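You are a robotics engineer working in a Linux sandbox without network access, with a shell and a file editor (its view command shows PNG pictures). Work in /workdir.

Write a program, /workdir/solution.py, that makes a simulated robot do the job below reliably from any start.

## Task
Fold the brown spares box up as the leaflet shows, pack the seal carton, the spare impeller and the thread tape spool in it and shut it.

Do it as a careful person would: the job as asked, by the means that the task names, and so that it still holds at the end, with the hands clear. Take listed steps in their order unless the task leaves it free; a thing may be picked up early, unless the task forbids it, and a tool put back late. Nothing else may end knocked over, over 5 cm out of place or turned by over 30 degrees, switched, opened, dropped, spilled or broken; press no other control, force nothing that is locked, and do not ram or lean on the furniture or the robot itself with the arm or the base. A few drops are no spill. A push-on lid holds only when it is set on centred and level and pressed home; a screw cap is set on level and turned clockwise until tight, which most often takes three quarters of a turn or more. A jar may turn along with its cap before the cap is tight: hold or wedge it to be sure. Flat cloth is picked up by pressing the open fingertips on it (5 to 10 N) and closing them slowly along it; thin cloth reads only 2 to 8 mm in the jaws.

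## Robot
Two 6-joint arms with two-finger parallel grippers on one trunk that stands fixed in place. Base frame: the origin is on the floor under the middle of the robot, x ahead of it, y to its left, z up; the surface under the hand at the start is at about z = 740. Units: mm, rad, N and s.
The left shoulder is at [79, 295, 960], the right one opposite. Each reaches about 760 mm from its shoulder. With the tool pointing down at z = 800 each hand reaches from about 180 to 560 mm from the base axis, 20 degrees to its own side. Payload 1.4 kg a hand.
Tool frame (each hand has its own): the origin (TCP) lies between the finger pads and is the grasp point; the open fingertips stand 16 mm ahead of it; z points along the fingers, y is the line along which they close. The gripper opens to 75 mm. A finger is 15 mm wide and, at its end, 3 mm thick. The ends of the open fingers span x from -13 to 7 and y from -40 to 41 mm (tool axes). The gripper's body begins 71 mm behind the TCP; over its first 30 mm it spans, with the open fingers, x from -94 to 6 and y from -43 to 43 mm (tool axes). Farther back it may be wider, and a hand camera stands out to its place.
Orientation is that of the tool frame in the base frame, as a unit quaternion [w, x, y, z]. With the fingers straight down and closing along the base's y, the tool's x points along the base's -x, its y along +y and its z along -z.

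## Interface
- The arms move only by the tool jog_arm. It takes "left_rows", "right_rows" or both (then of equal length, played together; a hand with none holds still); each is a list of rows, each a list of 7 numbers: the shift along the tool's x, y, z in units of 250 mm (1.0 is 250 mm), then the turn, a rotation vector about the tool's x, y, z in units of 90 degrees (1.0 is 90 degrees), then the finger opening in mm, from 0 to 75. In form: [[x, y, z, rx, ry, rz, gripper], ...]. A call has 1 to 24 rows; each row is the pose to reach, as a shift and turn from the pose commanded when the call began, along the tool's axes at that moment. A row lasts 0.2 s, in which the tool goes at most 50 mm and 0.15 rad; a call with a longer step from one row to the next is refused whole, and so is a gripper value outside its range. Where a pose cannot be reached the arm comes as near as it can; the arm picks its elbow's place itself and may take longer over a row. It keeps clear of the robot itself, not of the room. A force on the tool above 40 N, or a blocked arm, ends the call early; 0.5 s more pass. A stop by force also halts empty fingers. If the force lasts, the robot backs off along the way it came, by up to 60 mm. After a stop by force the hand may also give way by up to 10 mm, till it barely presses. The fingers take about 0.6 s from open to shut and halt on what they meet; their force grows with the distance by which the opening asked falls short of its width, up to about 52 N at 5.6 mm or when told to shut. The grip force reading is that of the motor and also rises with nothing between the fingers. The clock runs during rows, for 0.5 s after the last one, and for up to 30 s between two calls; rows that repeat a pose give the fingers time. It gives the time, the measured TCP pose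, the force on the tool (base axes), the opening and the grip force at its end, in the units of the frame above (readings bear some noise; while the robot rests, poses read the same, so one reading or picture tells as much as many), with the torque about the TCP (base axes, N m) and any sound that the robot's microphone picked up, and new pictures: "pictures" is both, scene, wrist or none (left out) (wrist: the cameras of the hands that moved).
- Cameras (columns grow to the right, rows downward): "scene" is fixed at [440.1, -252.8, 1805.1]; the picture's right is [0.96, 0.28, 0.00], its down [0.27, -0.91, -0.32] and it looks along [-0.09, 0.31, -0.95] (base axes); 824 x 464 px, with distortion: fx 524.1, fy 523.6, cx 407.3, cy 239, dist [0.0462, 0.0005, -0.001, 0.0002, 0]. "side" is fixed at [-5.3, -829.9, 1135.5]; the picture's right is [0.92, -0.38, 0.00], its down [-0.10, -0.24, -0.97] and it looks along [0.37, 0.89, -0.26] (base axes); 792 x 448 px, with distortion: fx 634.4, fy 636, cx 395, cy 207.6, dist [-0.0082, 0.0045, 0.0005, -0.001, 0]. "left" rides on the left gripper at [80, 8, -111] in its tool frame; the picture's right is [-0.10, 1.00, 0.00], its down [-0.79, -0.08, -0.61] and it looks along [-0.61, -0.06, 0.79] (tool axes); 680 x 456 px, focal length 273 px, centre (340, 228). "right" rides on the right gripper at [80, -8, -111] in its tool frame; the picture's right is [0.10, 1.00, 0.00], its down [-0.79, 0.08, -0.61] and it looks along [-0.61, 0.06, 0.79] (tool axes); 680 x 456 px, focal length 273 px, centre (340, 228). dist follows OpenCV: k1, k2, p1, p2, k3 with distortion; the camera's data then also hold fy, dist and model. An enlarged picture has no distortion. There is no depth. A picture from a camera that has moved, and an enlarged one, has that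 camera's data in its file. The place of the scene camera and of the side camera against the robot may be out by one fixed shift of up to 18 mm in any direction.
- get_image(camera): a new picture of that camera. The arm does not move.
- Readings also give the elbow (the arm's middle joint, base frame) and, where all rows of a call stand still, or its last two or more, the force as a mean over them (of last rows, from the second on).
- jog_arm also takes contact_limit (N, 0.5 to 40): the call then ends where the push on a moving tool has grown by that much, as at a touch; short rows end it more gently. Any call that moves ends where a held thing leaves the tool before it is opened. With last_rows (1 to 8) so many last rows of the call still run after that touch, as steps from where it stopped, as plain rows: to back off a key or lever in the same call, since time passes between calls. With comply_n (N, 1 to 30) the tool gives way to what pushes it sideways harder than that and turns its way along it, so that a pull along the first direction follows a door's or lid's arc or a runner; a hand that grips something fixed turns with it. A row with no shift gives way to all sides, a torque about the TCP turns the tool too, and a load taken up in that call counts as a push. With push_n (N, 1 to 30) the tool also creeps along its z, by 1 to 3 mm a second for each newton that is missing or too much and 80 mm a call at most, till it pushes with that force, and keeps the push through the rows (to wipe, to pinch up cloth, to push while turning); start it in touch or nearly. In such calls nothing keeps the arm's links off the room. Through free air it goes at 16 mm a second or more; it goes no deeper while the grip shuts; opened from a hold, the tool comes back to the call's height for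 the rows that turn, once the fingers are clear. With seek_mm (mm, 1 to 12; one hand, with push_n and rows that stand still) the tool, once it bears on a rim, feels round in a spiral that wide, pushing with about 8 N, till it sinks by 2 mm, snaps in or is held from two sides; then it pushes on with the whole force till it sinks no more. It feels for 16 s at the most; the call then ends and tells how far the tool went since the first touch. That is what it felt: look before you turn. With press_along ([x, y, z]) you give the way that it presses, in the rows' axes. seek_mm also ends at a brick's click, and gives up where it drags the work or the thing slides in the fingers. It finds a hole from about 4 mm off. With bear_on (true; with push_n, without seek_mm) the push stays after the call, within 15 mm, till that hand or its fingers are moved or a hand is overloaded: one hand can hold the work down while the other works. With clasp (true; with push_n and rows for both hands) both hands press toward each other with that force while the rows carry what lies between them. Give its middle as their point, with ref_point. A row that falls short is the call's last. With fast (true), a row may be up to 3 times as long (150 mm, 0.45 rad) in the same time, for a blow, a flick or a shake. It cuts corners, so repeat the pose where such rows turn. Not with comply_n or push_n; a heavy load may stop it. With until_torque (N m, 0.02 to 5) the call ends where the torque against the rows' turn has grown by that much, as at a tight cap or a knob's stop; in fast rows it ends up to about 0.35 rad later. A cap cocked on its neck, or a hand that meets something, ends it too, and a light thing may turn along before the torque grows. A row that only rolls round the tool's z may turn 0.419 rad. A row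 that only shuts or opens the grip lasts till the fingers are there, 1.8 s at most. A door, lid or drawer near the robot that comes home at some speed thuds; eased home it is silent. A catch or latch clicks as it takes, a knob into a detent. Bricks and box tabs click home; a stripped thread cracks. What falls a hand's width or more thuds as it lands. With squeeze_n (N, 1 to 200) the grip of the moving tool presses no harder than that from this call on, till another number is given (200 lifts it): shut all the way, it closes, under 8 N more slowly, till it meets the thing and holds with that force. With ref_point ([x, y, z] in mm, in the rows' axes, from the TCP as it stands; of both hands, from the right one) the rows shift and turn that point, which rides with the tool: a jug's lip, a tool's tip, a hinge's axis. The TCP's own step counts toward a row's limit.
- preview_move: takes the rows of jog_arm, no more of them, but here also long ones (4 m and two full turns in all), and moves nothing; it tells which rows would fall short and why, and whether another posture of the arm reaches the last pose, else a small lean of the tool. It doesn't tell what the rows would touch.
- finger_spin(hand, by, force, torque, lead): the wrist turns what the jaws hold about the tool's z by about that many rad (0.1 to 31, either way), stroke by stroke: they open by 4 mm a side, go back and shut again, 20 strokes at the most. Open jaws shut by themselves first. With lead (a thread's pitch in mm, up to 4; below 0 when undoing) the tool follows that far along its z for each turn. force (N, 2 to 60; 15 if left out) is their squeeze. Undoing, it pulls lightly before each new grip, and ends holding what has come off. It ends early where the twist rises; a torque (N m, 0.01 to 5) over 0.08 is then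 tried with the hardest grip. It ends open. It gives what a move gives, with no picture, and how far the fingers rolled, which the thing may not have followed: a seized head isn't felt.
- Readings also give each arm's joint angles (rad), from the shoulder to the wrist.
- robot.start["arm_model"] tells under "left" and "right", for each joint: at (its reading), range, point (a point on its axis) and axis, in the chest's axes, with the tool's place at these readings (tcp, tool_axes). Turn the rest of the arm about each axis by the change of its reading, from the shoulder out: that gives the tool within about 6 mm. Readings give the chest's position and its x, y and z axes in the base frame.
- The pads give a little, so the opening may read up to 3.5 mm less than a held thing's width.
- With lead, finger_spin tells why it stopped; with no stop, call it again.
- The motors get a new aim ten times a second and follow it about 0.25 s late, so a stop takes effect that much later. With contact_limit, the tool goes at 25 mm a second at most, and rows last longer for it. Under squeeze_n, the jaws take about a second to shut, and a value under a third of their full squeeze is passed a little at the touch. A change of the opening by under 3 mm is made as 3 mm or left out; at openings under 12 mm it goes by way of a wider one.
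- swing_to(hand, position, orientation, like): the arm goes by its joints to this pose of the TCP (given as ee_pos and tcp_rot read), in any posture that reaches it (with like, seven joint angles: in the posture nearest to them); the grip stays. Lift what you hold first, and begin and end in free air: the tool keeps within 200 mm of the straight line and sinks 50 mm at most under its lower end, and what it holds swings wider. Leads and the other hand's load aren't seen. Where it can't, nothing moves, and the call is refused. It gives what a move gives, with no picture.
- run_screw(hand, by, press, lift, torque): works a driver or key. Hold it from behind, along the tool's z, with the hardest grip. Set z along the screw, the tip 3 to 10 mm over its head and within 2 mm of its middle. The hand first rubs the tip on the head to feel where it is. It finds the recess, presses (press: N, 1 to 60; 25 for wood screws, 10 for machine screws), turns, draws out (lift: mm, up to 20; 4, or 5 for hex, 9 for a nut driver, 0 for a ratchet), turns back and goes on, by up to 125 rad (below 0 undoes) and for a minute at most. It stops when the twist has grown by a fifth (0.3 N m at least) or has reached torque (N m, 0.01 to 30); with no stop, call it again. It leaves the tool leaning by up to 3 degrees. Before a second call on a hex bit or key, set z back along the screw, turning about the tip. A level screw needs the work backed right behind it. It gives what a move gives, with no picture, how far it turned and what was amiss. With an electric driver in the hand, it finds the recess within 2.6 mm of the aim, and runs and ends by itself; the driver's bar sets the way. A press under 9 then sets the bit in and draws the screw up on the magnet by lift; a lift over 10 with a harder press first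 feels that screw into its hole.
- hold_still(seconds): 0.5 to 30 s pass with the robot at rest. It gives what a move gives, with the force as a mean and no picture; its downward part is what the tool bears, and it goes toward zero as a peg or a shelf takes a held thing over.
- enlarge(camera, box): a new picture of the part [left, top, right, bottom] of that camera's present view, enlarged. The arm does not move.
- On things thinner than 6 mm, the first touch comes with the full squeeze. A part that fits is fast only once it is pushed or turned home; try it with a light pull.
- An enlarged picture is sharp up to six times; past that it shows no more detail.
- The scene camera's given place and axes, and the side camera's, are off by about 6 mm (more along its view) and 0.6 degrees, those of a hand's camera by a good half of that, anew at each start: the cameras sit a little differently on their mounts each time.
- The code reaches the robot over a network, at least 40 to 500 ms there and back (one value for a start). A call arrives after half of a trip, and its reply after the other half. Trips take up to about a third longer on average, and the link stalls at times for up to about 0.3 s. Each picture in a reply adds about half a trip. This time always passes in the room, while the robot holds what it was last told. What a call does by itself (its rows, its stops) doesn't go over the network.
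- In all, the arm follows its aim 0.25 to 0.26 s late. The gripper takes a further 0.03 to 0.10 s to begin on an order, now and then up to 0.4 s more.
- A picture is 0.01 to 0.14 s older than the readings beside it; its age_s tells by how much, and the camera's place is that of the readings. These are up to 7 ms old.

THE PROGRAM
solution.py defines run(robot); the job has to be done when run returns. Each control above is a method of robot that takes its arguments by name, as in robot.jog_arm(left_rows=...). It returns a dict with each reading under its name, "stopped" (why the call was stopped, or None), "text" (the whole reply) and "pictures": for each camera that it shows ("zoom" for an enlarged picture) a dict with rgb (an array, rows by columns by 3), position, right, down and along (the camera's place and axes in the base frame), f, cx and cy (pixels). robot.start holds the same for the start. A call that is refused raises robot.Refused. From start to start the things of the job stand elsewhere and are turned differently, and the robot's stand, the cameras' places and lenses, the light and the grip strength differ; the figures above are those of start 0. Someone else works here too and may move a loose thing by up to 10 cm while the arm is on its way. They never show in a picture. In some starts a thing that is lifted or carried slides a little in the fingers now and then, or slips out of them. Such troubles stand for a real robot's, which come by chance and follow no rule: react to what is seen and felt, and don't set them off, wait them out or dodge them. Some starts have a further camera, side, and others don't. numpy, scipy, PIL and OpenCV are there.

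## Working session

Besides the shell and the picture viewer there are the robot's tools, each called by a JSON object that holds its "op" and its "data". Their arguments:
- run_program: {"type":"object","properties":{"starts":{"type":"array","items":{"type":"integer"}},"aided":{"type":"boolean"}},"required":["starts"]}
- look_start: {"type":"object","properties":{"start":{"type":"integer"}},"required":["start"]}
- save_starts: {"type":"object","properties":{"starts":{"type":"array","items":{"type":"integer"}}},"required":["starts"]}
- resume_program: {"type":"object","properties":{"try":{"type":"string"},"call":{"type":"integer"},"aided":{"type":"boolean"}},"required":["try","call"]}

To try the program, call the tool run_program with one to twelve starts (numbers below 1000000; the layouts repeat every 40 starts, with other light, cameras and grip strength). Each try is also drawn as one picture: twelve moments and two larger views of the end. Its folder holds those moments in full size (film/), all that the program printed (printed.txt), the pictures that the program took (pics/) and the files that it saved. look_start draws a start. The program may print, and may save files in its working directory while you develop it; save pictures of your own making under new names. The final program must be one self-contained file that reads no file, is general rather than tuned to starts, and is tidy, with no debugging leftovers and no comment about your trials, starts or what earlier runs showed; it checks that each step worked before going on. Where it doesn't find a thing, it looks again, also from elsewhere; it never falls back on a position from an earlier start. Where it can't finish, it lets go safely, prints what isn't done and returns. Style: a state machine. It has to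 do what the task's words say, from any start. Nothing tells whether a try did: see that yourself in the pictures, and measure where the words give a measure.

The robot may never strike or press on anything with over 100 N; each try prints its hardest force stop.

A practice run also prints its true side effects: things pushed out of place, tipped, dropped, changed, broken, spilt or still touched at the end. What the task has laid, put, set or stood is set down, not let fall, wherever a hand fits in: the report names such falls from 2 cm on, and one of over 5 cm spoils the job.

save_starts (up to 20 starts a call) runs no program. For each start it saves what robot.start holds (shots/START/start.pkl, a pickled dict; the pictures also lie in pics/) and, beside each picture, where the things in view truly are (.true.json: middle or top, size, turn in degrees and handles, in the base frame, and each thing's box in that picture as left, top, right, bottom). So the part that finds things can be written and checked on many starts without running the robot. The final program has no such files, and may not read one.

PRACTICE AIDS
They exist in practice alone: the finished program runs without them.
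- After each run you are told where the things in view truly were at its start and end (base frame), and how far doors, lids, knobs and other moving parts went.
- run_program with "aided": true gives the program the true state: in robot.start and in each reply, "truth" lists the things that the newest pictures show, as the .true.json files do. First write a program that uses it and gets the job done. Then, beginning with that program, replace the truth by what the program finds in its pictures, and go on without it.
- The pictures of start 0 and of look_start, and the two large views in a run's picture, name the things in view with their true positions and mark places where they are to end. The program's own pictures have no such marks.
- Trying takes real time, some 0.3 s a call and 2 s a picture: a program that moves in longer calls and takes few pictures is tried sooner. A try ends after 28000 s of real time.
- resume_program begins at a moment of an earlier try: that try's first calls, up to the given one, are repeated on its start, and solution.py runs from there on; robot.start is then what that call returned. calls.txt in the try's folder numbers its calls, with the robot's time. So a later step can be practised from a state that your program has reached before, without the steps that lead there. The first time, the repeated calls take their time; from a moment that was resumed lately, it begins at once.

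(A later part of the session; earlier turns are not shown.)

```bash
cd /workdir && ls -la *.py | head -100 && cat solution.py && wc -l core.py sv.py job.py
```

```text
-rw-r--r-- 1 agent agent    477 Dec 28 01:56 bel.py
-rw-r--r-- 1 agent agent   2930 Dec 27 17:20 boxm.py
-rw-r--r-- 1 agent agent   1719 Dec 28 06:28 build.py
-rw-r--r-- 1 agent agent   1009 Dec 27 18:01 cal1.py
-rw-r--r-- 1 agent agent   2077 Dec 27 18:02 cal2.py
-rw-r--r-- 1 agent agent   1397 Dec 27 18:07 cal3.py
-rw-r--r-- 1 agent agent 127886 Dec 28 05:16 cand_100.py
-rw-r--r-- 1 agent agent 132106 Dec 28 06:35 cand_103.py
-rw-r--r-- 1 agent agent  45962 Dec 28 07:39 core.py
-rw-r--r-- 1 agent agent  41941 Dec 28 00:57 core_12.py
-rw-r--r-- 1 agent agent  42067 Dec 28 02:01 core_13.py
-rw-r--r-- 1 agent agent  42686 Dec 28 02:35 core_14.py
-rw-r--r-- 1 agent agent  44998 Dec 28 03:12 core_15.py
-rw-r--r-- 1 agent agent  45218 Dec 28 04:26 core_16.py
-rw-r--r-- 1 agent agent  45881 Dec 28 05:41 core_17.py
-rw-r--r-- 1 agent agent  45881 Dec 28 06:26 core_18.py
-rw-r--r-- 1 agent agent  45916 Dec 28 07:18 core_19.py
-rw-r--r-- 1 agent agent  39879 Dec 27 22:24 core_v1.py
-rw-r--r-- 1 agent agent  41585 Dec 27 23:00 core_v2.py
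-rw-r--r-- 1 agent agent    925 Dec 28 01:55 crop.py
-rw-r--r-- 1 agent agent   5562 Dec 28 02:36 dev.py
-rw-r--r-- 1 agent agent   4158 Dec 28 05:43 dry.py
-rw-r--r-- 1 agent agent    976 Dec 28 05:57 e1.py
-rw-r--r-- 1 agent agent   7929 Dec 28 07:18 e19.py
-rw-r--r-- 1 agent agent   2073 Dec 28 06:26 e2.py
-rw-r--r-- 1 agent agent   1191 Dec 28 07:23 e20.py
-rw-r--r-- 1 agent agent   5216 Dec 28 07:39 e21.py
-rw-r--r-- 1 agent agent  11225 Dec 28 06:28 e3.py
-rw-r--r-- 1 agent agent   1269 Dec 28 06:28 e4.py
-rw-r--r-- 1 agent agent    570 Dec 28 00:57 ed.py
-rw-r--r-- 1 agent agent    662 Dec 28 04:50 ends.py
-rw-r--r-- 1 agent agent    795 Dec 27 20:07 exp_ears.py
-rw-r--r-- 1 agent agent   1895 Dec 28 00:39 exp_pinch.py
-rw-r--r-- 1 agent agent 125775 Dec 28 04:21 fallback_095.py
-rw-r--r-- 1 agent agent 132106 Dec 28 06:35 final.py
-rw-r--r-- 1 agent agent 130606 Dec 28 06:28 final_old.py
-rw-r--r-- 1 agent agent   9920 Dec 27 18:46 fold.py
-rw-r--r-- 1 agent agent    959 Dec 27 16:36 fr.py
-rw-r--r-- 1 agent agent   1162 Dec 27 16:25 geo.py
-rw-r--r-- 1 agent agent   1129 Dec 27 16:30 gp.py
-rw-r--r-- 1 agent agent   2930 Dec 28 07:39 jd.py
-rw-r--r-- 1 agent agent  75388 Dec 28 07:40 job.py
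-rw-r--r-- 1 agent agent  61387 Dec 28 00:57 job_12.py
-rw-r--r-- 1 agent agent  64138 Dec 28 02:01 job_13.py
-rw-r--r-- 1 agent agent  65749 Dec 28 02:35 job_14.py
-rw-r--r-- 1 agent agent  65949 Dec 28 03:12 job_15.py
-rw-r--r-- 1 agent agent  68099 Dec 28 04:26 job_16.py
-rw-r--r-- 1 agent agent  69072 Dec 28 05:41 job_17.py
-rw-r--r-- 1 agent agent  71471 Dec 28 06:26 job_18.py
-rw-r--r-- 1 agent agent  71867 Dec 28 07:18 job_19.py
-rw-r--r-- 1 agent agent  38864 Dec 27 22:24 job_v1.py
-rw-r--r-- 1 agent agent  57393 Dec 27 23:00 job_v2.py
-rw-r--r-- 1 agent agent  59814 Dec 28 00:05 job_v3.py
-rw-r--r-- 1 agent agent   1837 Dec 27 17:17 kin.py
-rw-r--r-- 1 agent agent    613 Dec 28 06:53 last.py
-rw-r--r-- 1 agent agent    856 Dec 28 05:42 leaf.py
-rw-r--r-- 1 agent agent   5972 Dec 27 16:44 lib0.py
-rw-r--r-- 1 agent agent   3241 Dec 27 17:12 lib1.py
-rw-r--r-- 1 agent agent   2863 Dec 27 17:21 lib2.py
-rw-r--r-- 1 agent agent   1076 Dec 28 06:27 lint.py
-rw-r--r-- 1 agent agent    617 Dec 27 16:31 mont.py
-rw-r--r-- 1 agent agent  10974 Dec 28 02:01 p1.py
-rw-r--r-- 1 agent agent    773 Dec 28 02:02 p2.py
-rw-r--r-- 1 agent agent    393 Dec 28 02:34 p3.py
-rw-r--r-- 1 agent agent   3835 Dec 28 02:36 p4.py
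-rw-r--r-- 1 agent agent   1013 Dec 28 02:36 p5.py
-rw-r--r-- 1 agent agent   3219 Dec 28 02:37 p6.py
-rw-r--r-- 1 agent agent    473 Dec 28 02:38 p7.py
-rw-r--r-- 1 agent agent   1544 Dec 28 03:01 p8.py
-rw-r--r-- 1 agent agent    172 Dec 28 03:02 p9.py
-rw-r--r-- 1 agent agent    822 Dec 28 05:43 pst.py
-rw-r--r-- 1 agent agent   1343 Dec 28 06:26 pst2.py
-rw-r--r-- 1 agent agent    660 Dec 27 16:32 reach.py
-rw-r--r-- 1 agent agent   1312 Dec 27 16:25 rect.py
-rw-r--r-- 1 agent agent    473 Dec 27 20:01 relook.py
-rw-r--r-- 1 agent agent    829 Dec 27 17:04 scan.py
-rw-r--r-- 1 agent agent    557 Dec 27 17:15 scan2.py
-rw-r--r-- 1 agent agent   1050 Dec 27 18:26 scan3.py
-rw-r--r-- 1 agent agent    444 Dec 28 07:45 solution.py
-rw-r--r-- 1 agent agent    117 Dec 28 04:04 stub.py
-rw-r--r-- 1 agent agent    598 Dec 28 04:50 summ.py
-rw-r--r-- 1 agent agent  15747 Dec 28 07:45 sv.py
-rw-r--r-- 1 agent agent  14324 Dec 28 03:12 sv_15.py
-rw-r--r-- 1 agent agent  14677 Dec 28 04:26 sv_16.py
-rw-r--r-- 1 agent agent  15228 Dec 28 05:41 sv_17.py
-rw-r--r-- 1 agent agent  15387 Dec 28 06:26 sv_18.py
-rw-r--r-- 1 agent agent  15485 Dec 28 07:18 sv_19.py
-rw-r--r-- 1 agent agent  11306 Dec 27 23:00 sv_v2.py
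-rw-r--r-- 1 agent agent  12011 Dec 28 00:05 sv_v3.py
-rw-r--r-- 1 agent agent    460 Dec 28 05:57 t1.py
-rw-r--r-- 1 agent agent    503 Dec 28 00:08 t10.py
-rw-r--r-- 1 agent agent    656 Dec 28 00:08 t11.py
-rw-r--r-- 1 agent agent    621 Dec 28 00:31 t12.py
-rw-r--r-- 1 agent agent    213 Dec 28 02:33 t13.py
-rw-r--r-- 1 agent agent    530 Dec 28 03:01 t14.py
-rw-r--r-- 1 agent agent    656 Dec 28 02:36 t15.py
-rw-r--r-- 1 agent agent    732 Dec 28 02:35 t16.py
-rw-r--r-- 1 agent agent   1538 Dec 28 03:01 t17.py
-rw-r--r-- 1 agent agent   1239 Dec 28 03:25 t18.py
-rw-r--r-- 1 agent agent   1028 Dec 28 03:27 t19.py
import sys; sys.path.insert(0,'/workdir')
from jd import *
def run(robot):
    J,d=start(robot,'101_135_419'); J.GOES=12; J.state=State.BACK_WALL
    dwell=Rig.dwell; once=[1]
    def slip(self,s):
        dwell(self,s)
        if once:
            once.pop(); h=self.last_moved; tip,R=self.tip(h)
            self.move(h,dict(grip=14,rows=3,force=0*Z),dict(tip=tip-75*R[:,2]),dict(grip=0,rows=4)); d.say('SLIP',h)
    Rig.dwell=slip
    go(J)
   885 core.py
   299 sv.py
  1500 job.py
  2684 total
```

```bash
cd /workdir && sed -n 1,520p job.py
```

```text
from collections import Counter
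from enum import Enum
from itertools import compress, islice, product
from scipy.ndimage import distance_transform_edt
from scipy.sparse import csr_matrix
from scipy.sparse.csgraph import dijkstra
from core import *
from sv import *

# ---------------------------------------------------------------- ways of laying a hand on the box
# A pose is the place of the fingertips and the tool's axes, in the box frame.

FLAT_WIDTH = {'L': 54.7, 'R': 54.7, 'F': 55, 'I': 52.6}
LID = 'LW', 'RW', 'flap', 'lid'


def sin(angle):
    return np.sin(rad(angle))


def cos(angle):
    return np.cos(rad(angle))


def heading(angle):
    return np.array([cos(angle), sin(angle), 0])


def ray(angle):
    return np.array([cos(angle), sin(angle)])


def between(a, b, step):
    """Values from after a up to b, no more than step apart."""
    return np.linspace(a, b, int(abs(b - a) / step) + 2)[1:]


def filled_in(path, count):
    """So many rows from each row of a table to the next."""
    return [row for a, b in zip(path, path[1:]) for row in np.linspace(a, b, count + 1)[1:]]


def springs_back_to(angle):
    """Where a crease comes to rest after it was held at this angle."""
    return 0.635 * angle - 6


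def gap_between(moving, fixed, shifts):
    """How far a convex shape in the plane stays from another one at each of its shifts; less than 0 where they overlap."""
    normals = ray(np.arange(0, 360, 15))
    return (shifts @ normals + (moving @ normals).min(0) - (fixed @ normals).max(0)).max(1)


class Way:
    """One way to do a step: its cost, its telling poses with their finger openings, and the panels it touches."""

    cost, hands, touches = 0, HANDS, ()
    grade = 0       # a way of a higher grade is less sure, and is taken only if no place near by allows a lower one
    rests = both_halves([(62, -50), (62, 50)])      # points that need the bench under them
    held = None     # how many of the poses are taken while the other hand holds the box
    outcomes = ()   # crease angles that it may leave behind when it goes wrong
    raised = [(0, 0, 1e4)]      # points of the panels that it moves toward the holding arm
    sweeps = np.zeros((0, 3))   # points that the panels pass on their way up

    def keys(self):
        raise NotImplementedError


class Across(Way):
    """The jaws across the crease of a panel that lies flat: x runs outward from the crease, w up."""

    SCOOP = -25     # the tilt with which the outer finger gets under a lifted edge

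    def __init__(self, name, side, lean, along=0):
        _, point, out, _ = PANELS[name]
        self.name, self.width, self.out = name, FLAT_WIDTH[name], np.array([*out, 0.])
        self.axis = np.cross(self.out, Z)
        self.origin = np.array([*point, 6 * abs(sin(lean))]) + along * self.axis
        self.R = upright(side * self.axis, lean)
        self.outer = np.sign(self.R[:, 1] @ self.out)
        self.cost, self.touches, self.grade = 0.3 * abs(lean), (name,), int(abs(lean) > 20) + int(abs(lean) > 30)
        self.rests = Way.rests + [(self.origin + x * self.out + s * self.axis)[:2] for x in (0, self.width + 8) for s in (-40, 40)]
        self.outcomes = [{name: angle} for angle in (0, 20, 42, 65, 88)]
        self.label = (name, side, lean, along)

    def pose(self, x, w, tilt, y=0):
        """The point that lies y outward of the middle between the tips is at (x, w); the hand tilts inward."""
        R = turn(self.axis, rad(tilt)) @ self.R
        return self.origin + x * self.out + w * Z - y * self.outer * R[:, 1], R

    def polar(self, radius, angle):
        """The shut fingers lie along the panel."""
        return self.pose(radius * cos(angle), CARD / 2 + radius * sin(angle), angle - 90)

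    def scoop_keys(self):
        return [(self.pose(self.width + 14, 40, self.SCOOP, 16), 32), (self.pose(self.width - 8, 6, self.SCOOP, 16), 32)]


class Pinch(Across):
    """The inner finger holds the crease down while the outer one takes the edge up."""

    TILT = 44

    def keys(self):
        return [(self.pose(20, 30, -4), 75), (self.pose(20, 0, -4), 75), (self.pose(0, 3, Pinch.TILT, -26), 52),
                (self.pose(5, 45, 5, -37), 75)]


class Swing(Across):
    """The fingers take the lifted edge by its faces and turn it past upright."""

    FULL, PART = 149, 104

    def __init__(self, name, side, lean, top):
        super().__init__(name, side, lean)
        self.top, self.cost = top, self.cost + 22 * (top == self.PART)
        self.label += (top,)

    def viewing(self):
        return self.pose(-25, 85, 15)

    def keys(self):
        return [*self.scoop_keys(), *[(self.polar(self.width - 14, angle), 3) for angle in between(90, self.top, 35)],
                (self.polar(self.width + 15, 80), 40), (self.viewing(), 75)]


class Stand(Swing):
    """A pinch and then a swing."""

    def keys(self):
        return Pinch.keys(self) + super().keys()


class Grasp(Way):
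    """The fingers take a standing side, ear or wing by its faces from above."""

    GAP = 36

    def __init__(self, name, angles, flip, lean):
        self.name, self.angles, self.touches, self.cost = name, angles, (name, name[0]), 0.3 * abs(lean)
        up = np.array([1. if name[0] == 'R' else -1., 0, 0])
        u, v = {'': (123, 0), 'B': (123, 103), 'F': (123, -103), 'W': (108, 196)}[name[1:]]
        self.point = np.array([up[0] * u, v, CARD / 2])
        self.R = turn(Z, rad(lean)) @ np.array([flip * Y, np.cross(-up, flip * Y), -up]).T
        self.outcomes = [{name: angle} for angle in (-10, 20, 55, 87)]
        self.label = (name, flip, lean)

    def pose(self, back=0, **angles):
        R, t = panel_poses({**self.angles, **angles})[self.name]
        return R @ (self.point - back * self.R[:, 2]) + t, R @ self.R

    def keys(self):
        return [(self.pose(40), self.GAP), (self.pose(), self.GAP)]


class Handle(Grasp):
    """A side by which the box is slid. The shutting jaws may bring it up a little, but never leave it leaning inward."""

    def __init__(self, name, angles, flip, lean, rise):
        super().__init__(name, {**angles, name: min(angles[name] + rise, 87)}, flip, lean)
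        self.rise = max(self.angles[name] - angles[name], 0)
        self.GAP, self.cost = 36 + 1.2 * self.rise, self.cost + self.rise


def handles(names, angles):
    return [Handle(name, angles, flip, lean, rise) for name in names for flip in (1, -1) for lean in (-30, -15, 0, 15, 30, 45, -45)
            for rise in ((0, 11, 22) if angles[name] < 72 else (0,))]


class EarTurn(Grasp):
    """The jaws come down already turned a little; shutting them brings the ear there."""

    SIDE, FIRST, TOP = 87, 22, 148

    def __init__(self, name, angles, flip, lean):
        super().__init__(name, angles, flip, lean)
        outward = np.sign(self.point[1]) * Y
        if self.R[:, 0] @ outward > 0:      # the fingers' slanted edges face the side and may not come down on it
            self.point, self.hands = self.point + 6 * outward, HANDS * bool(self.R[:, 2] @ outward < .01)

    def at(self, angle, back=0):
        return self.pose(back, **{self.name[0]: self.SIDE, self.name: angle})

    def start(self):
        return min(self.angles[self.name] + self.FIRST, max(self.angles[self.name], 45))

    def first(self, back=0):
        return self.pose(back, **{self.name: self.start()})

    def keys(self):
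        turning = [(self.at(angle), 3) for angle in (60, 90, 120, self.TOP)]
        return [(self.first(40), 62), (self.first(), 62), *turning, (self.at(80, 40), 24)]


class Fold(Grasp):
    """The fingers take a wing or the flap of the raised lid by its faces and turn it about its crease."""

    POINTS = {'LW': (-113, 204), 'RW': (113, 204), 'flap': (0, 272)}

    def __init__(self, name, angles, flip, lean):
        out, is_flap = np.array([*PANELS[name][2], 0.]), name == 'flap'
        along = flip * np.cross(Z, out)
        self.name, self.angles, self.cost = name, angles, 0.15 * abs(lean)
        self.point = np.array([*self.POINTS[name], CARD / 2])
        self.R = turn(Z, rad(flip * lean)) @ np.array([along, np.cross(-out, along), -out]).T
        self.ahead, self.top, self.dip = (8, 124, 18) if is_flap else (35, 149, 0)
        self.touches = LID[:4 if is_flap else 3 if angles['flap'] < 15 else 2]
        self.outcomes = [{name: angle} for angle in (0, 20, 42, 65, 88)]
        self.label = (name, flip, lean)

    def start(self):
        return min(self.angles[self.name] + self.ahead, max(self.angles[self.name], 60))

    def at(self, angle, back=0):
        """The lid dips while the flap goes over, or the hand would have to lie level."""
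        return self.pose(back, **{self.name: angle, 'B': self.angles['B'] - np.interp(angle, [75, self.top], [0, self.dip])})

    def keys(self):
        turning = [(self.at(angle), 3) for angle in between(self.start(), self.top, 35)]
        return [(self.at(self.start(), 60), 75), (self.at(self.start()), 75), *turning, (self.at(springs_back_to(self.top), 60), 75)]


class WallGrasp(Way):
    """The fingers take the finished front wall by its faces."""

    GAP, touches = 36, ('F', 'T', 'I', 'LF', 'RF')

    def __init__(self, u, flip, lean):
        self.tip, self.R, self.cost = np.array([u, -63, 38.]), upright(flip * X, lean), 0.2 * abs(lean)
        self.label = ('wall', u, flip, lean)

    def pose(self, back=0):
        return self.tip - back * self.R[:, 2], self.R

    def keys(self):
        return [(self.pose(45), self.GAP), (self.pose(), self.GAP)]


class Tip(WallGrasp):
    """The box is tipped over onto its back wall, which lies on the bench and so comes to stand against the ears."""

    TOP, REST = 89, 40
    touches = WallGrasp.touches + LID + ('B',)
    rests = Way.rests + both_halves([(62, 125)])
    outcomes = [dict(base=base, B=wall) for base, wall in ((0, 0), (0, 20), (0, REST), (35, 35), (55, 55), (75, 75))]
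    sweeps = np.vstack([[(u, 66.5 - 141 * cos(a), 141 * sin(a)) for u in (-90, 0, 90) for a in range(23, 114, 15)],
                        *[outline_of(panel_points({'B': a}, LID), 60) for a in (17, 34, 50)]])

    def __init__(self, u, flip, lean, start):
        super().__init__(u, flip, lean)
        self.tip, self.start = self.tip - 8 * Z, start

    def at(self, angle, back=0):
        R, t = panel_poses({'base': angle})['base']
        return R @ (self.tip - back * self.R[:, 2]) + t, R @ self.R

    def pose(self, back=0):
        return self.at(self.start, back)

    def keys(self):
        return super().keys() + [(self.at(angle), 10) for angle in np.linspace(0, self.TOP, 4)] + [(self.at(0, 60), 75)]


def wall_grasps(kind=WallGrasp, *more):
    return [kind(flip * u, flip, lean, *more) for flip in (1, -1) for u in (0, 45) for lean in (-15, 0, 18, 33, 44)]


class Shut(Way):
    """The jaws straddle the lid's far crease. The rear finger pushes the lid over, the front one bends the flap inward."""

    # the angles of the back wall and of the lid, the hand's tilt toward the front, the opening
    RAISE = np.array([(88, 0, -35, 75), (90, 12, -40, 75)])
    CLOSE = np.array([(90, 12, -40, 75), (90, 12, -40, 56), (90, 12, -31, 46), (90, 12, -21, 34), (90, 13, -19, 32), (90, 44, 12, 32),
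                      (89, 74, 40, 32), (90, 74, 25, 44), (90, 76, 5, 58), (90, 93, 0, 60)], float)
    REACH, touches, held = 31, ('lid', 'flap', 'LW', 'RW', 'F', 'T', 'I', 'LF', 'RF'), 4
    SHUT = dict(B=88, lid=94, flap=86)
    outcomes = [dict(B=wall, lid=lid, flap=72) for wall, lid in ((22, 0), (50, 0), (55, 20), (60, 45), (84, 62), (87, 80))] + [SHUT]

    def __init__(self, angles, side, lean, u):
        self.start, self.u, self.cost = (angles['B'], angles['lid'], -35, 75), u, 0.3 * abs(lean) + 0.1 * abs(u)
        self.R, self.lower = upright(side * X, lean), 6 * abs(sin(lean))
        self.rear = np.sign(self.R[1, 1])
        self.raised = panel_points({**angles, 'B': 90, 'lid': 12}, self.touches[:4])
        slack = np.clip(.85 * angles['lid'] - 3, 0, 42) * np.array([-1, 1, 0, 0])       # a lid that is bent already keeps the wall back
        self.RAISE, self.CLOSE = self.RAISE + slack, self.CLOSE + slack * (np.arange(len(self.CLOSE)) < 5)[:, None]
        self.CLOSE[5, 1:3] += np.clip(angles['lid'] - 26, 0, 22)
        self.label = ('shut', side, lean, u)

    def at(self, wall, lid, tilt, gap, back=0):
        R, t = panel_poses({'B': wall, 'lid': lid})['lid']
        tool, slope = turn(X, rad(tilt)) @ self.R, turn(X, rad(max(wall + lid, 90 + tilt)))
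        crease, up = R @ [self.u, 244.5, CARD / 2] + t, turn(X, rad(tilt))[:, 2]
        rear_tip = crease - slope @ [0, self.REACH, CARD / 2] + (self.lower + back) * up
        return rear_tip - self.rear * gap / 2 * tool[:, 1], tool

    def push(self, wall, lid, tilt, gap):
        """The force that turns the lid, and that which keeps the jaws from riding up over the crease."""
        return 1.2 * turn(X, rad(wall + lid))[:, 2] - np.interp(gap, [34, 46], [2.5, 0]) * turn(X, rad(tilt))[:, 2]

    def keys(self):
        return [(self.at(*self.start, 70), 75), *[(self.at(*k), k[3]) for k in (self.start, *self.CLOSE[[0, 4, 5, 6, 9]])],
                (self.at(*self.CLOSE[-1], 60), 75)]


class PressShut(Shut):
    """The flap is in; the lid only has to go down."""

    def keys(self):
        return [(self.at(*self.CLOSE[-2], 50), 75), (self.at(*self.CLOSE[-1]), 60)]


class Hold(Way):
    """Both fingertips press the blank on the bench, somewhere along its middle line."""

    GAP = 70

    def __init__(self, v, direction, lean):
        self.tip = np.array([0, v, CARD + 6 * abs(sin(lean))])
        self.R, self.cost = upright(heading(direction), lean), 0.15 * abs(lean)
        self.rests = Way.rests + [(self.tip + y * self.R[:, 1])[:2] for y in (-45, 45)]
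        self.label = ('hold', v, direction, lean)

    def pose(self, up=0):
        return self.tip + up * Z, self.R

    def keys(self):
        return [(self.pose(30), self.GAP), (self.pose(), self.GAP)]


def holds(*spots):
    return [Hold(v, direction, lean) for v in spots for direction in range(0, 360, 30) for lean in (-15, 0, 20, 36)]


class Roll(Across):
    """The front wall: it is raised by its inner wall, its top crease is broken, and its inner wall is rolled over."""

    # the wall's angle, that of both top creases together, the push inward and downward
    RISE = np.array([(0, 65, 0, 0), (15, 58, 5, 1), (35, 45, 5, 2.5), (60, 30, 4, 3), (86, 15, 2.5, 4)])
    # the outer fingertip's height, the hand's tilt, the opening, the push inward and downward
    TUCK = np.array([(48, -40, 75, 3.5, 0), (48, -40, 50, 3, .5), (47, -20, 48, 2, 2), (43, 0, 46, 1, 3), (29, 0, 40, 0, 3.5), (9, 0, 36, 0, 3)])
    RAISED, FLAT, LOW, TOP, AGAIN = 48, 10, 22, 100, (85, 37)      # angles of the wall and of its top while the top crease is broken
    LOCKED = dict(F=89.6, T=81, I=98.4)

    def __init__(self, side, lean):
        super().__init__('F', side, lean)
        self.inner = Across('I', side, lean)
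        self.touches = 'F', 'T', 'I', 'LF', 'RF'
        self.outcomes = [dict(zip('FTI', angles)) for angles in (
            (0, 0, 20), (25, 2, 22), (50, 2, 22), (22, 52, 20), (18, 75, 32), (50, 55, 25), (55, 60, 55))] + [self.LOCKED]

    def by_inner_wall(self, wall, bend, radius):
        """The jaws hold the inner wall, their tips so far from its crease."""
        tips = 55 * ray(wall) + 6.9 * ray(wall + min(bend / 2, 10)) + radius * ray(wall + bend) + [0, 1.5]
        return self.pose(*tips, wall + bend - 90)

    def deep(self, wall, top, back=0):
        """The jaws hold the inner wall and the wall's top as one; their tips lie just short of the top crease."""
        return self.pose(*(55 * ray(wall) + (back + 1) * ray(wall + top) + [0, 1.5]), wall + top - 90)

    def behind(self, wall, off=0, back=0):
        """The jaws are wide open, the outer finger lies behind the wall's top."""
        tilt = np.interp(wall, [40, 80], [-25, self.TUCK[0, 1]])
        top = 55.5 * ray(wall) + 1.5 * ray(wall - 90) + [off, 1.5]
        tip = top - np.interp(wall, [25, 60], [6, 9]) * ray(max(wall, 90 + tilt)) + back * ray(90 + tilt)
        return self.pose(*tip, tilt, 37.5)

    def astride(self, height, tilt, gap):
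        """The outer finger keeps the wall upright, the inner one bears on the inner wall."""
        return self.pose(2.5 + tilt / 40, height, tilt, gap / 2)

    def keys(self):
        return [*self.inner.scoop_keys(), (self.by_inner_wall(*self.RISE[-1, :2], 38), 3),
                (self.deep(self.RAISED, self.FLAT, 80), 75), (self.deep(self.LOW, self.TOP), 3), (self.deep(*self.AGAIN), 3),
                (self.behind(30, 10, 60), 75), (self.behind(30), 75),
                *[(self.astride(*k[:3]), k[2]) for k in self.TUCK[[0, 3]]], *[(self.astride(w, 0, 40), 40) for w in (7, 80)]]


class Take:
    """The jaws round a part; the direction of the hand's camera is in the part's frame."""

    def __init__(self, direction, lean):
        self.direction, self.lean = direction, lean
        self.tip = 6 * abs(sin(lean)) * Z - 8 * sin(lean) * heading(direction)      # their low corners by the part's middle
        self.R = upright(heading(direction), lean)

    def pose(self, place, up=0):
        return turn(Z, place[2]) @ self.tip + [*place[:2], BENCH + up], turn(Z, place[2]) @ self.R


class Put(Way):
    """A part is lowered where it and the fingers have the most room, and is then edged over the floor toward its slot."""

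    WALLS = np.array([(-85, -58), (85, 63)])
    SHIFTS = np.mgrid[-10:11:2, -24:25:2].reshape(2, -1).T
    ABOVE, touches = 73, ('L', 'R', 'F', 'T', 'I', 'LF', 'RF', 'LB', 'RB')

    def __init__(self, part, direction, lean, hands, others):
        self.take, self.hands, self.gap = Take(direction, lean), hands, part.width + 8
        shut, spots = self.fingers(part.width, 61), part.slot + self.SHIFTS
        final = np.clip(part.slot, self.WALLS[0] - shut.min((0, 1)), self.WALLS[1] - shut.max((0, 1)))
        moving = np.vstack([*self.fingers(self.gap - 4, 61), part.body[:, :2]])
        to_walls = np.minimum(spots + moving.min(0) - self.WALLS[0], self.WALLS[1] - spots - moving.max(0)).min(1)
        to_parts = np.min([to_walls] + [gap_between(shape, fixed, spots) for fixed in others
                                        for shape in (*self.fingers(self.gap, 24), part.body[:, :2])], 0)
        costs = 3 * (8 - to_walls).clip(0) + 2 * (6 - to_parts).clip(0) + 99 * (to_walls < 5)
        costs += .1 * np.abs(spots - final).sum(1)
        best = np.argmin(costs)
        self.spot, self.final = np.array([*spots[best], 0]), np.array([*final, 0])
        self.cost = costs[best] + np.abs(final - part.slot) @ [1.2, .7] + .1 * abs(lean)
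        self.grade = min(int(self.cost / 20), 2)
        self.fits = to_walls[best] >= 5 and abs(final[0] - part.slot[0]) < 2 and abs(final[1] - part.slot[1]) < 14
        self.label = (part.name, direction, lean, self.spot[:2], self.final[:2], round(to_walls[best], 1), round(to_parts[best], 1))

    def fingers(self, gap, height):
        """Each finger up to a height, as seen from above."""
        finger = (hand_points(gap)[:4 * len(FINGER)] - TIP * Z).reshape(2, -1, 3) @ self.take.R.T + self.take.tip + CARD * Z
        return finger[:, finger[0, :, 2] < height, :2]

    def pose(self, up=0, spot=None):
        return self.take.pose(self.spot if spot is None else spot, CARD + up - BENCH)

    def keys(self):
        return [(self.pose(self.ABOVE), self.gap), (self.pose(), self.gap)]


def place_frames(places):
    """Rotations and shifts of box frames from rows of x, y and yaw."""
    c, s, zero = np.cos(places[:, 2]), np.sin(places[:, 2]), np.zeros(len(places))
    return np.stack([c, -s, zero, s, c, zero, zero, zero, zero + 1], -1).reshape(-1, 3, 3), np.c_[places[:, :2], zero + BENCH]


# ---------------------------------------------------------------- where to do a step

class Planner:
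    """Finds a hand and a way for a step, a place for the box at which there is one, and a route to that place."""

    AXES = np.arange(220, 680, 20), np.arange(-380, 580, 20), rad(np.arange(0, 360, 10))
    CORNER, VOXEL, VOXELS = np.array([-100, -800, BENCH]), 8, (140, 200, 48)
    LEVER = np.array([1, 1, 170])       # a turn of one radian counts as so many millimetres

    def __init__(self, rig, scout):
        self.rig, self.belief, self.scout = rig, rig.belief, scout
        self.resting = {hand: arm.chain.surface(arm.chain.solve(*rig.REST[hand]), 75, KEPT_CLEAR) for hand, arm in rig.arms.items()}
        self.field = self.things = None
        self.chosen, self.failed = [], []       # hands with their ways
        self.barred = []                        # places to which no hand can slide the box from where it is

    def note_failure(self):
        self.failed, self.chosen = self.failed + self.chosen, []

    def failures(self, hand, way):
        """How often much the same way has gone wrong."""
        return sum(hand == h and np.linalg.norm(way.tips[0] - w.tips[0]) < 25 and np.trace(way.turns[0].T @ w.turns[0]) > 2.98 for h, w in self.failed)

    def voxels(self, points):
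        cells = np.clip((points - self.CORNER) / self.VOXEL + .5, 0, np.array(self.VOXELS) - 1).astype(int)
        return tuple(np.moveaxis(cells, -1, 0))

    def map_room(self):
        """Maps how far each point lies from the robot's trunk and from the things on the bench."""
        empty, self.things = np.ones(self.VOXELS, bool), cKDTree(np.vstack([self.CORNER, *self.rig.obstacles.values()]))
        empty[self.voxels(self.things.data)] = False
        points = np.moveaxis(np.indices(self.VOXELS), 0, -1) * self.VOXEL + self.CORNER
        self.field = np.minimum(distance_transform_edt(empty) * self.VOXEL, trunk_distance(points))

    def room(self, points, places):
        """How far points that go with the box stay from all else."""
        R, t = place_frames(places)
        return self.field[self.voxels(points @ R.transpose(0, 2, 1) + t[:, None])].min(1)

    def on_bench(self, places, points):
        """How far points that go with the box stay within the bench's near edges."""
        R, t = place_frames(places)
        return ((R[:, :2, :2] @ np.transpose(points)).min(2) + t[:, :2] - self.scout.bench[0]).min(1)

    def free(self, places):
        """How much room the box has at these places; too little where it would not lie safely on the bench."""
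        points = panel_points(self.belief.angles())
        points = np.vstack([points[::60], outline_of(points), outline_of(points[points[:, 2] < 12], 20)])
        return np.minimum(self.on_bench(places, PANELS['base'][3] + PANELS['B'][3]) + 46, self.room(points, places))

    def clear_of_box(self, ways):
        """Those ways in which the hand keeps off the panels that it is not to touch."""
        angles, trees, kept = self.belief.angles(), {}, []
        for way in ways:
            if way.touches not in trees:
                points = panel_points(angles, [name for name in NAMES if name not in way.touches])
                trees[way.touches] = cKDTree(np.vstack([points[points[:, 2] > 12], [0, 0, 1e4]]))
            poses, way.gaps = zip(*way.keys())
            way.tips, way.turns = map(np.array, zip(*poses))
            hands = np.array([(hand_points(gap) - TIP * Z) @ R.T + tip for (tip, R), gap in zip(poses, way.gaps)])
            way.points, way.while_held = hands.reshape(-1, 3), hands[:way.held].reshape(-1, 3)
            room = trees[way.touches].query(way.points, distance_upper_bound=20)[0].min()
            if room > 6 and hands[:, -len(HAND_BODY):, 2].min() > 10:
                way.penalty = way.cost + 20 - min(room, 20)
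                heights = way.points[:, 2]
                way.outline = np.vstack([way.sweeps] + [outline_of(way.points[heights < top]) for top in (heights.min() + 25, 125, 999)
                                                        if top > heights.min()])
                kept.append(way)
        return kept

    def pair(self, ways, holding):
        """Notes for each way which holds leave it room."""
        for way in ways:
            tree = cKDTree(way.while_held)
            way.holds = np.array([tree.query(hold.points[::3], distance_upper_bound=30)[0].min() > 22 for hold in holding], bool)

    def joints(self, hand, way, places):
        R, t = place_frames(places)
        q, slack = self.rig.arms[hand].chain.inverse(way.tips @ R.transpose(0, 2, 1) + t[:, None], R[:, None] @ way.turns,
                                                     self.belief.offsets(hand))
        return q, slack.min(1)

    def reaches(self, hand, ways, places, wanted):
        """For each way and place, whether the hand gets there."""
        good = np.zeros((len(ways), len(places)), bool)
        for row, way in zip(good, ways):
            allowed = hand in way.hands and self.failures(hand, way) < 2
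            left = np.flatnonzero(allowed & (self.on_bench(places, way.rests) > 100 * wanted - 5))
            left = left[self.joints(hand, way, places[left])[1] > wanted]
```

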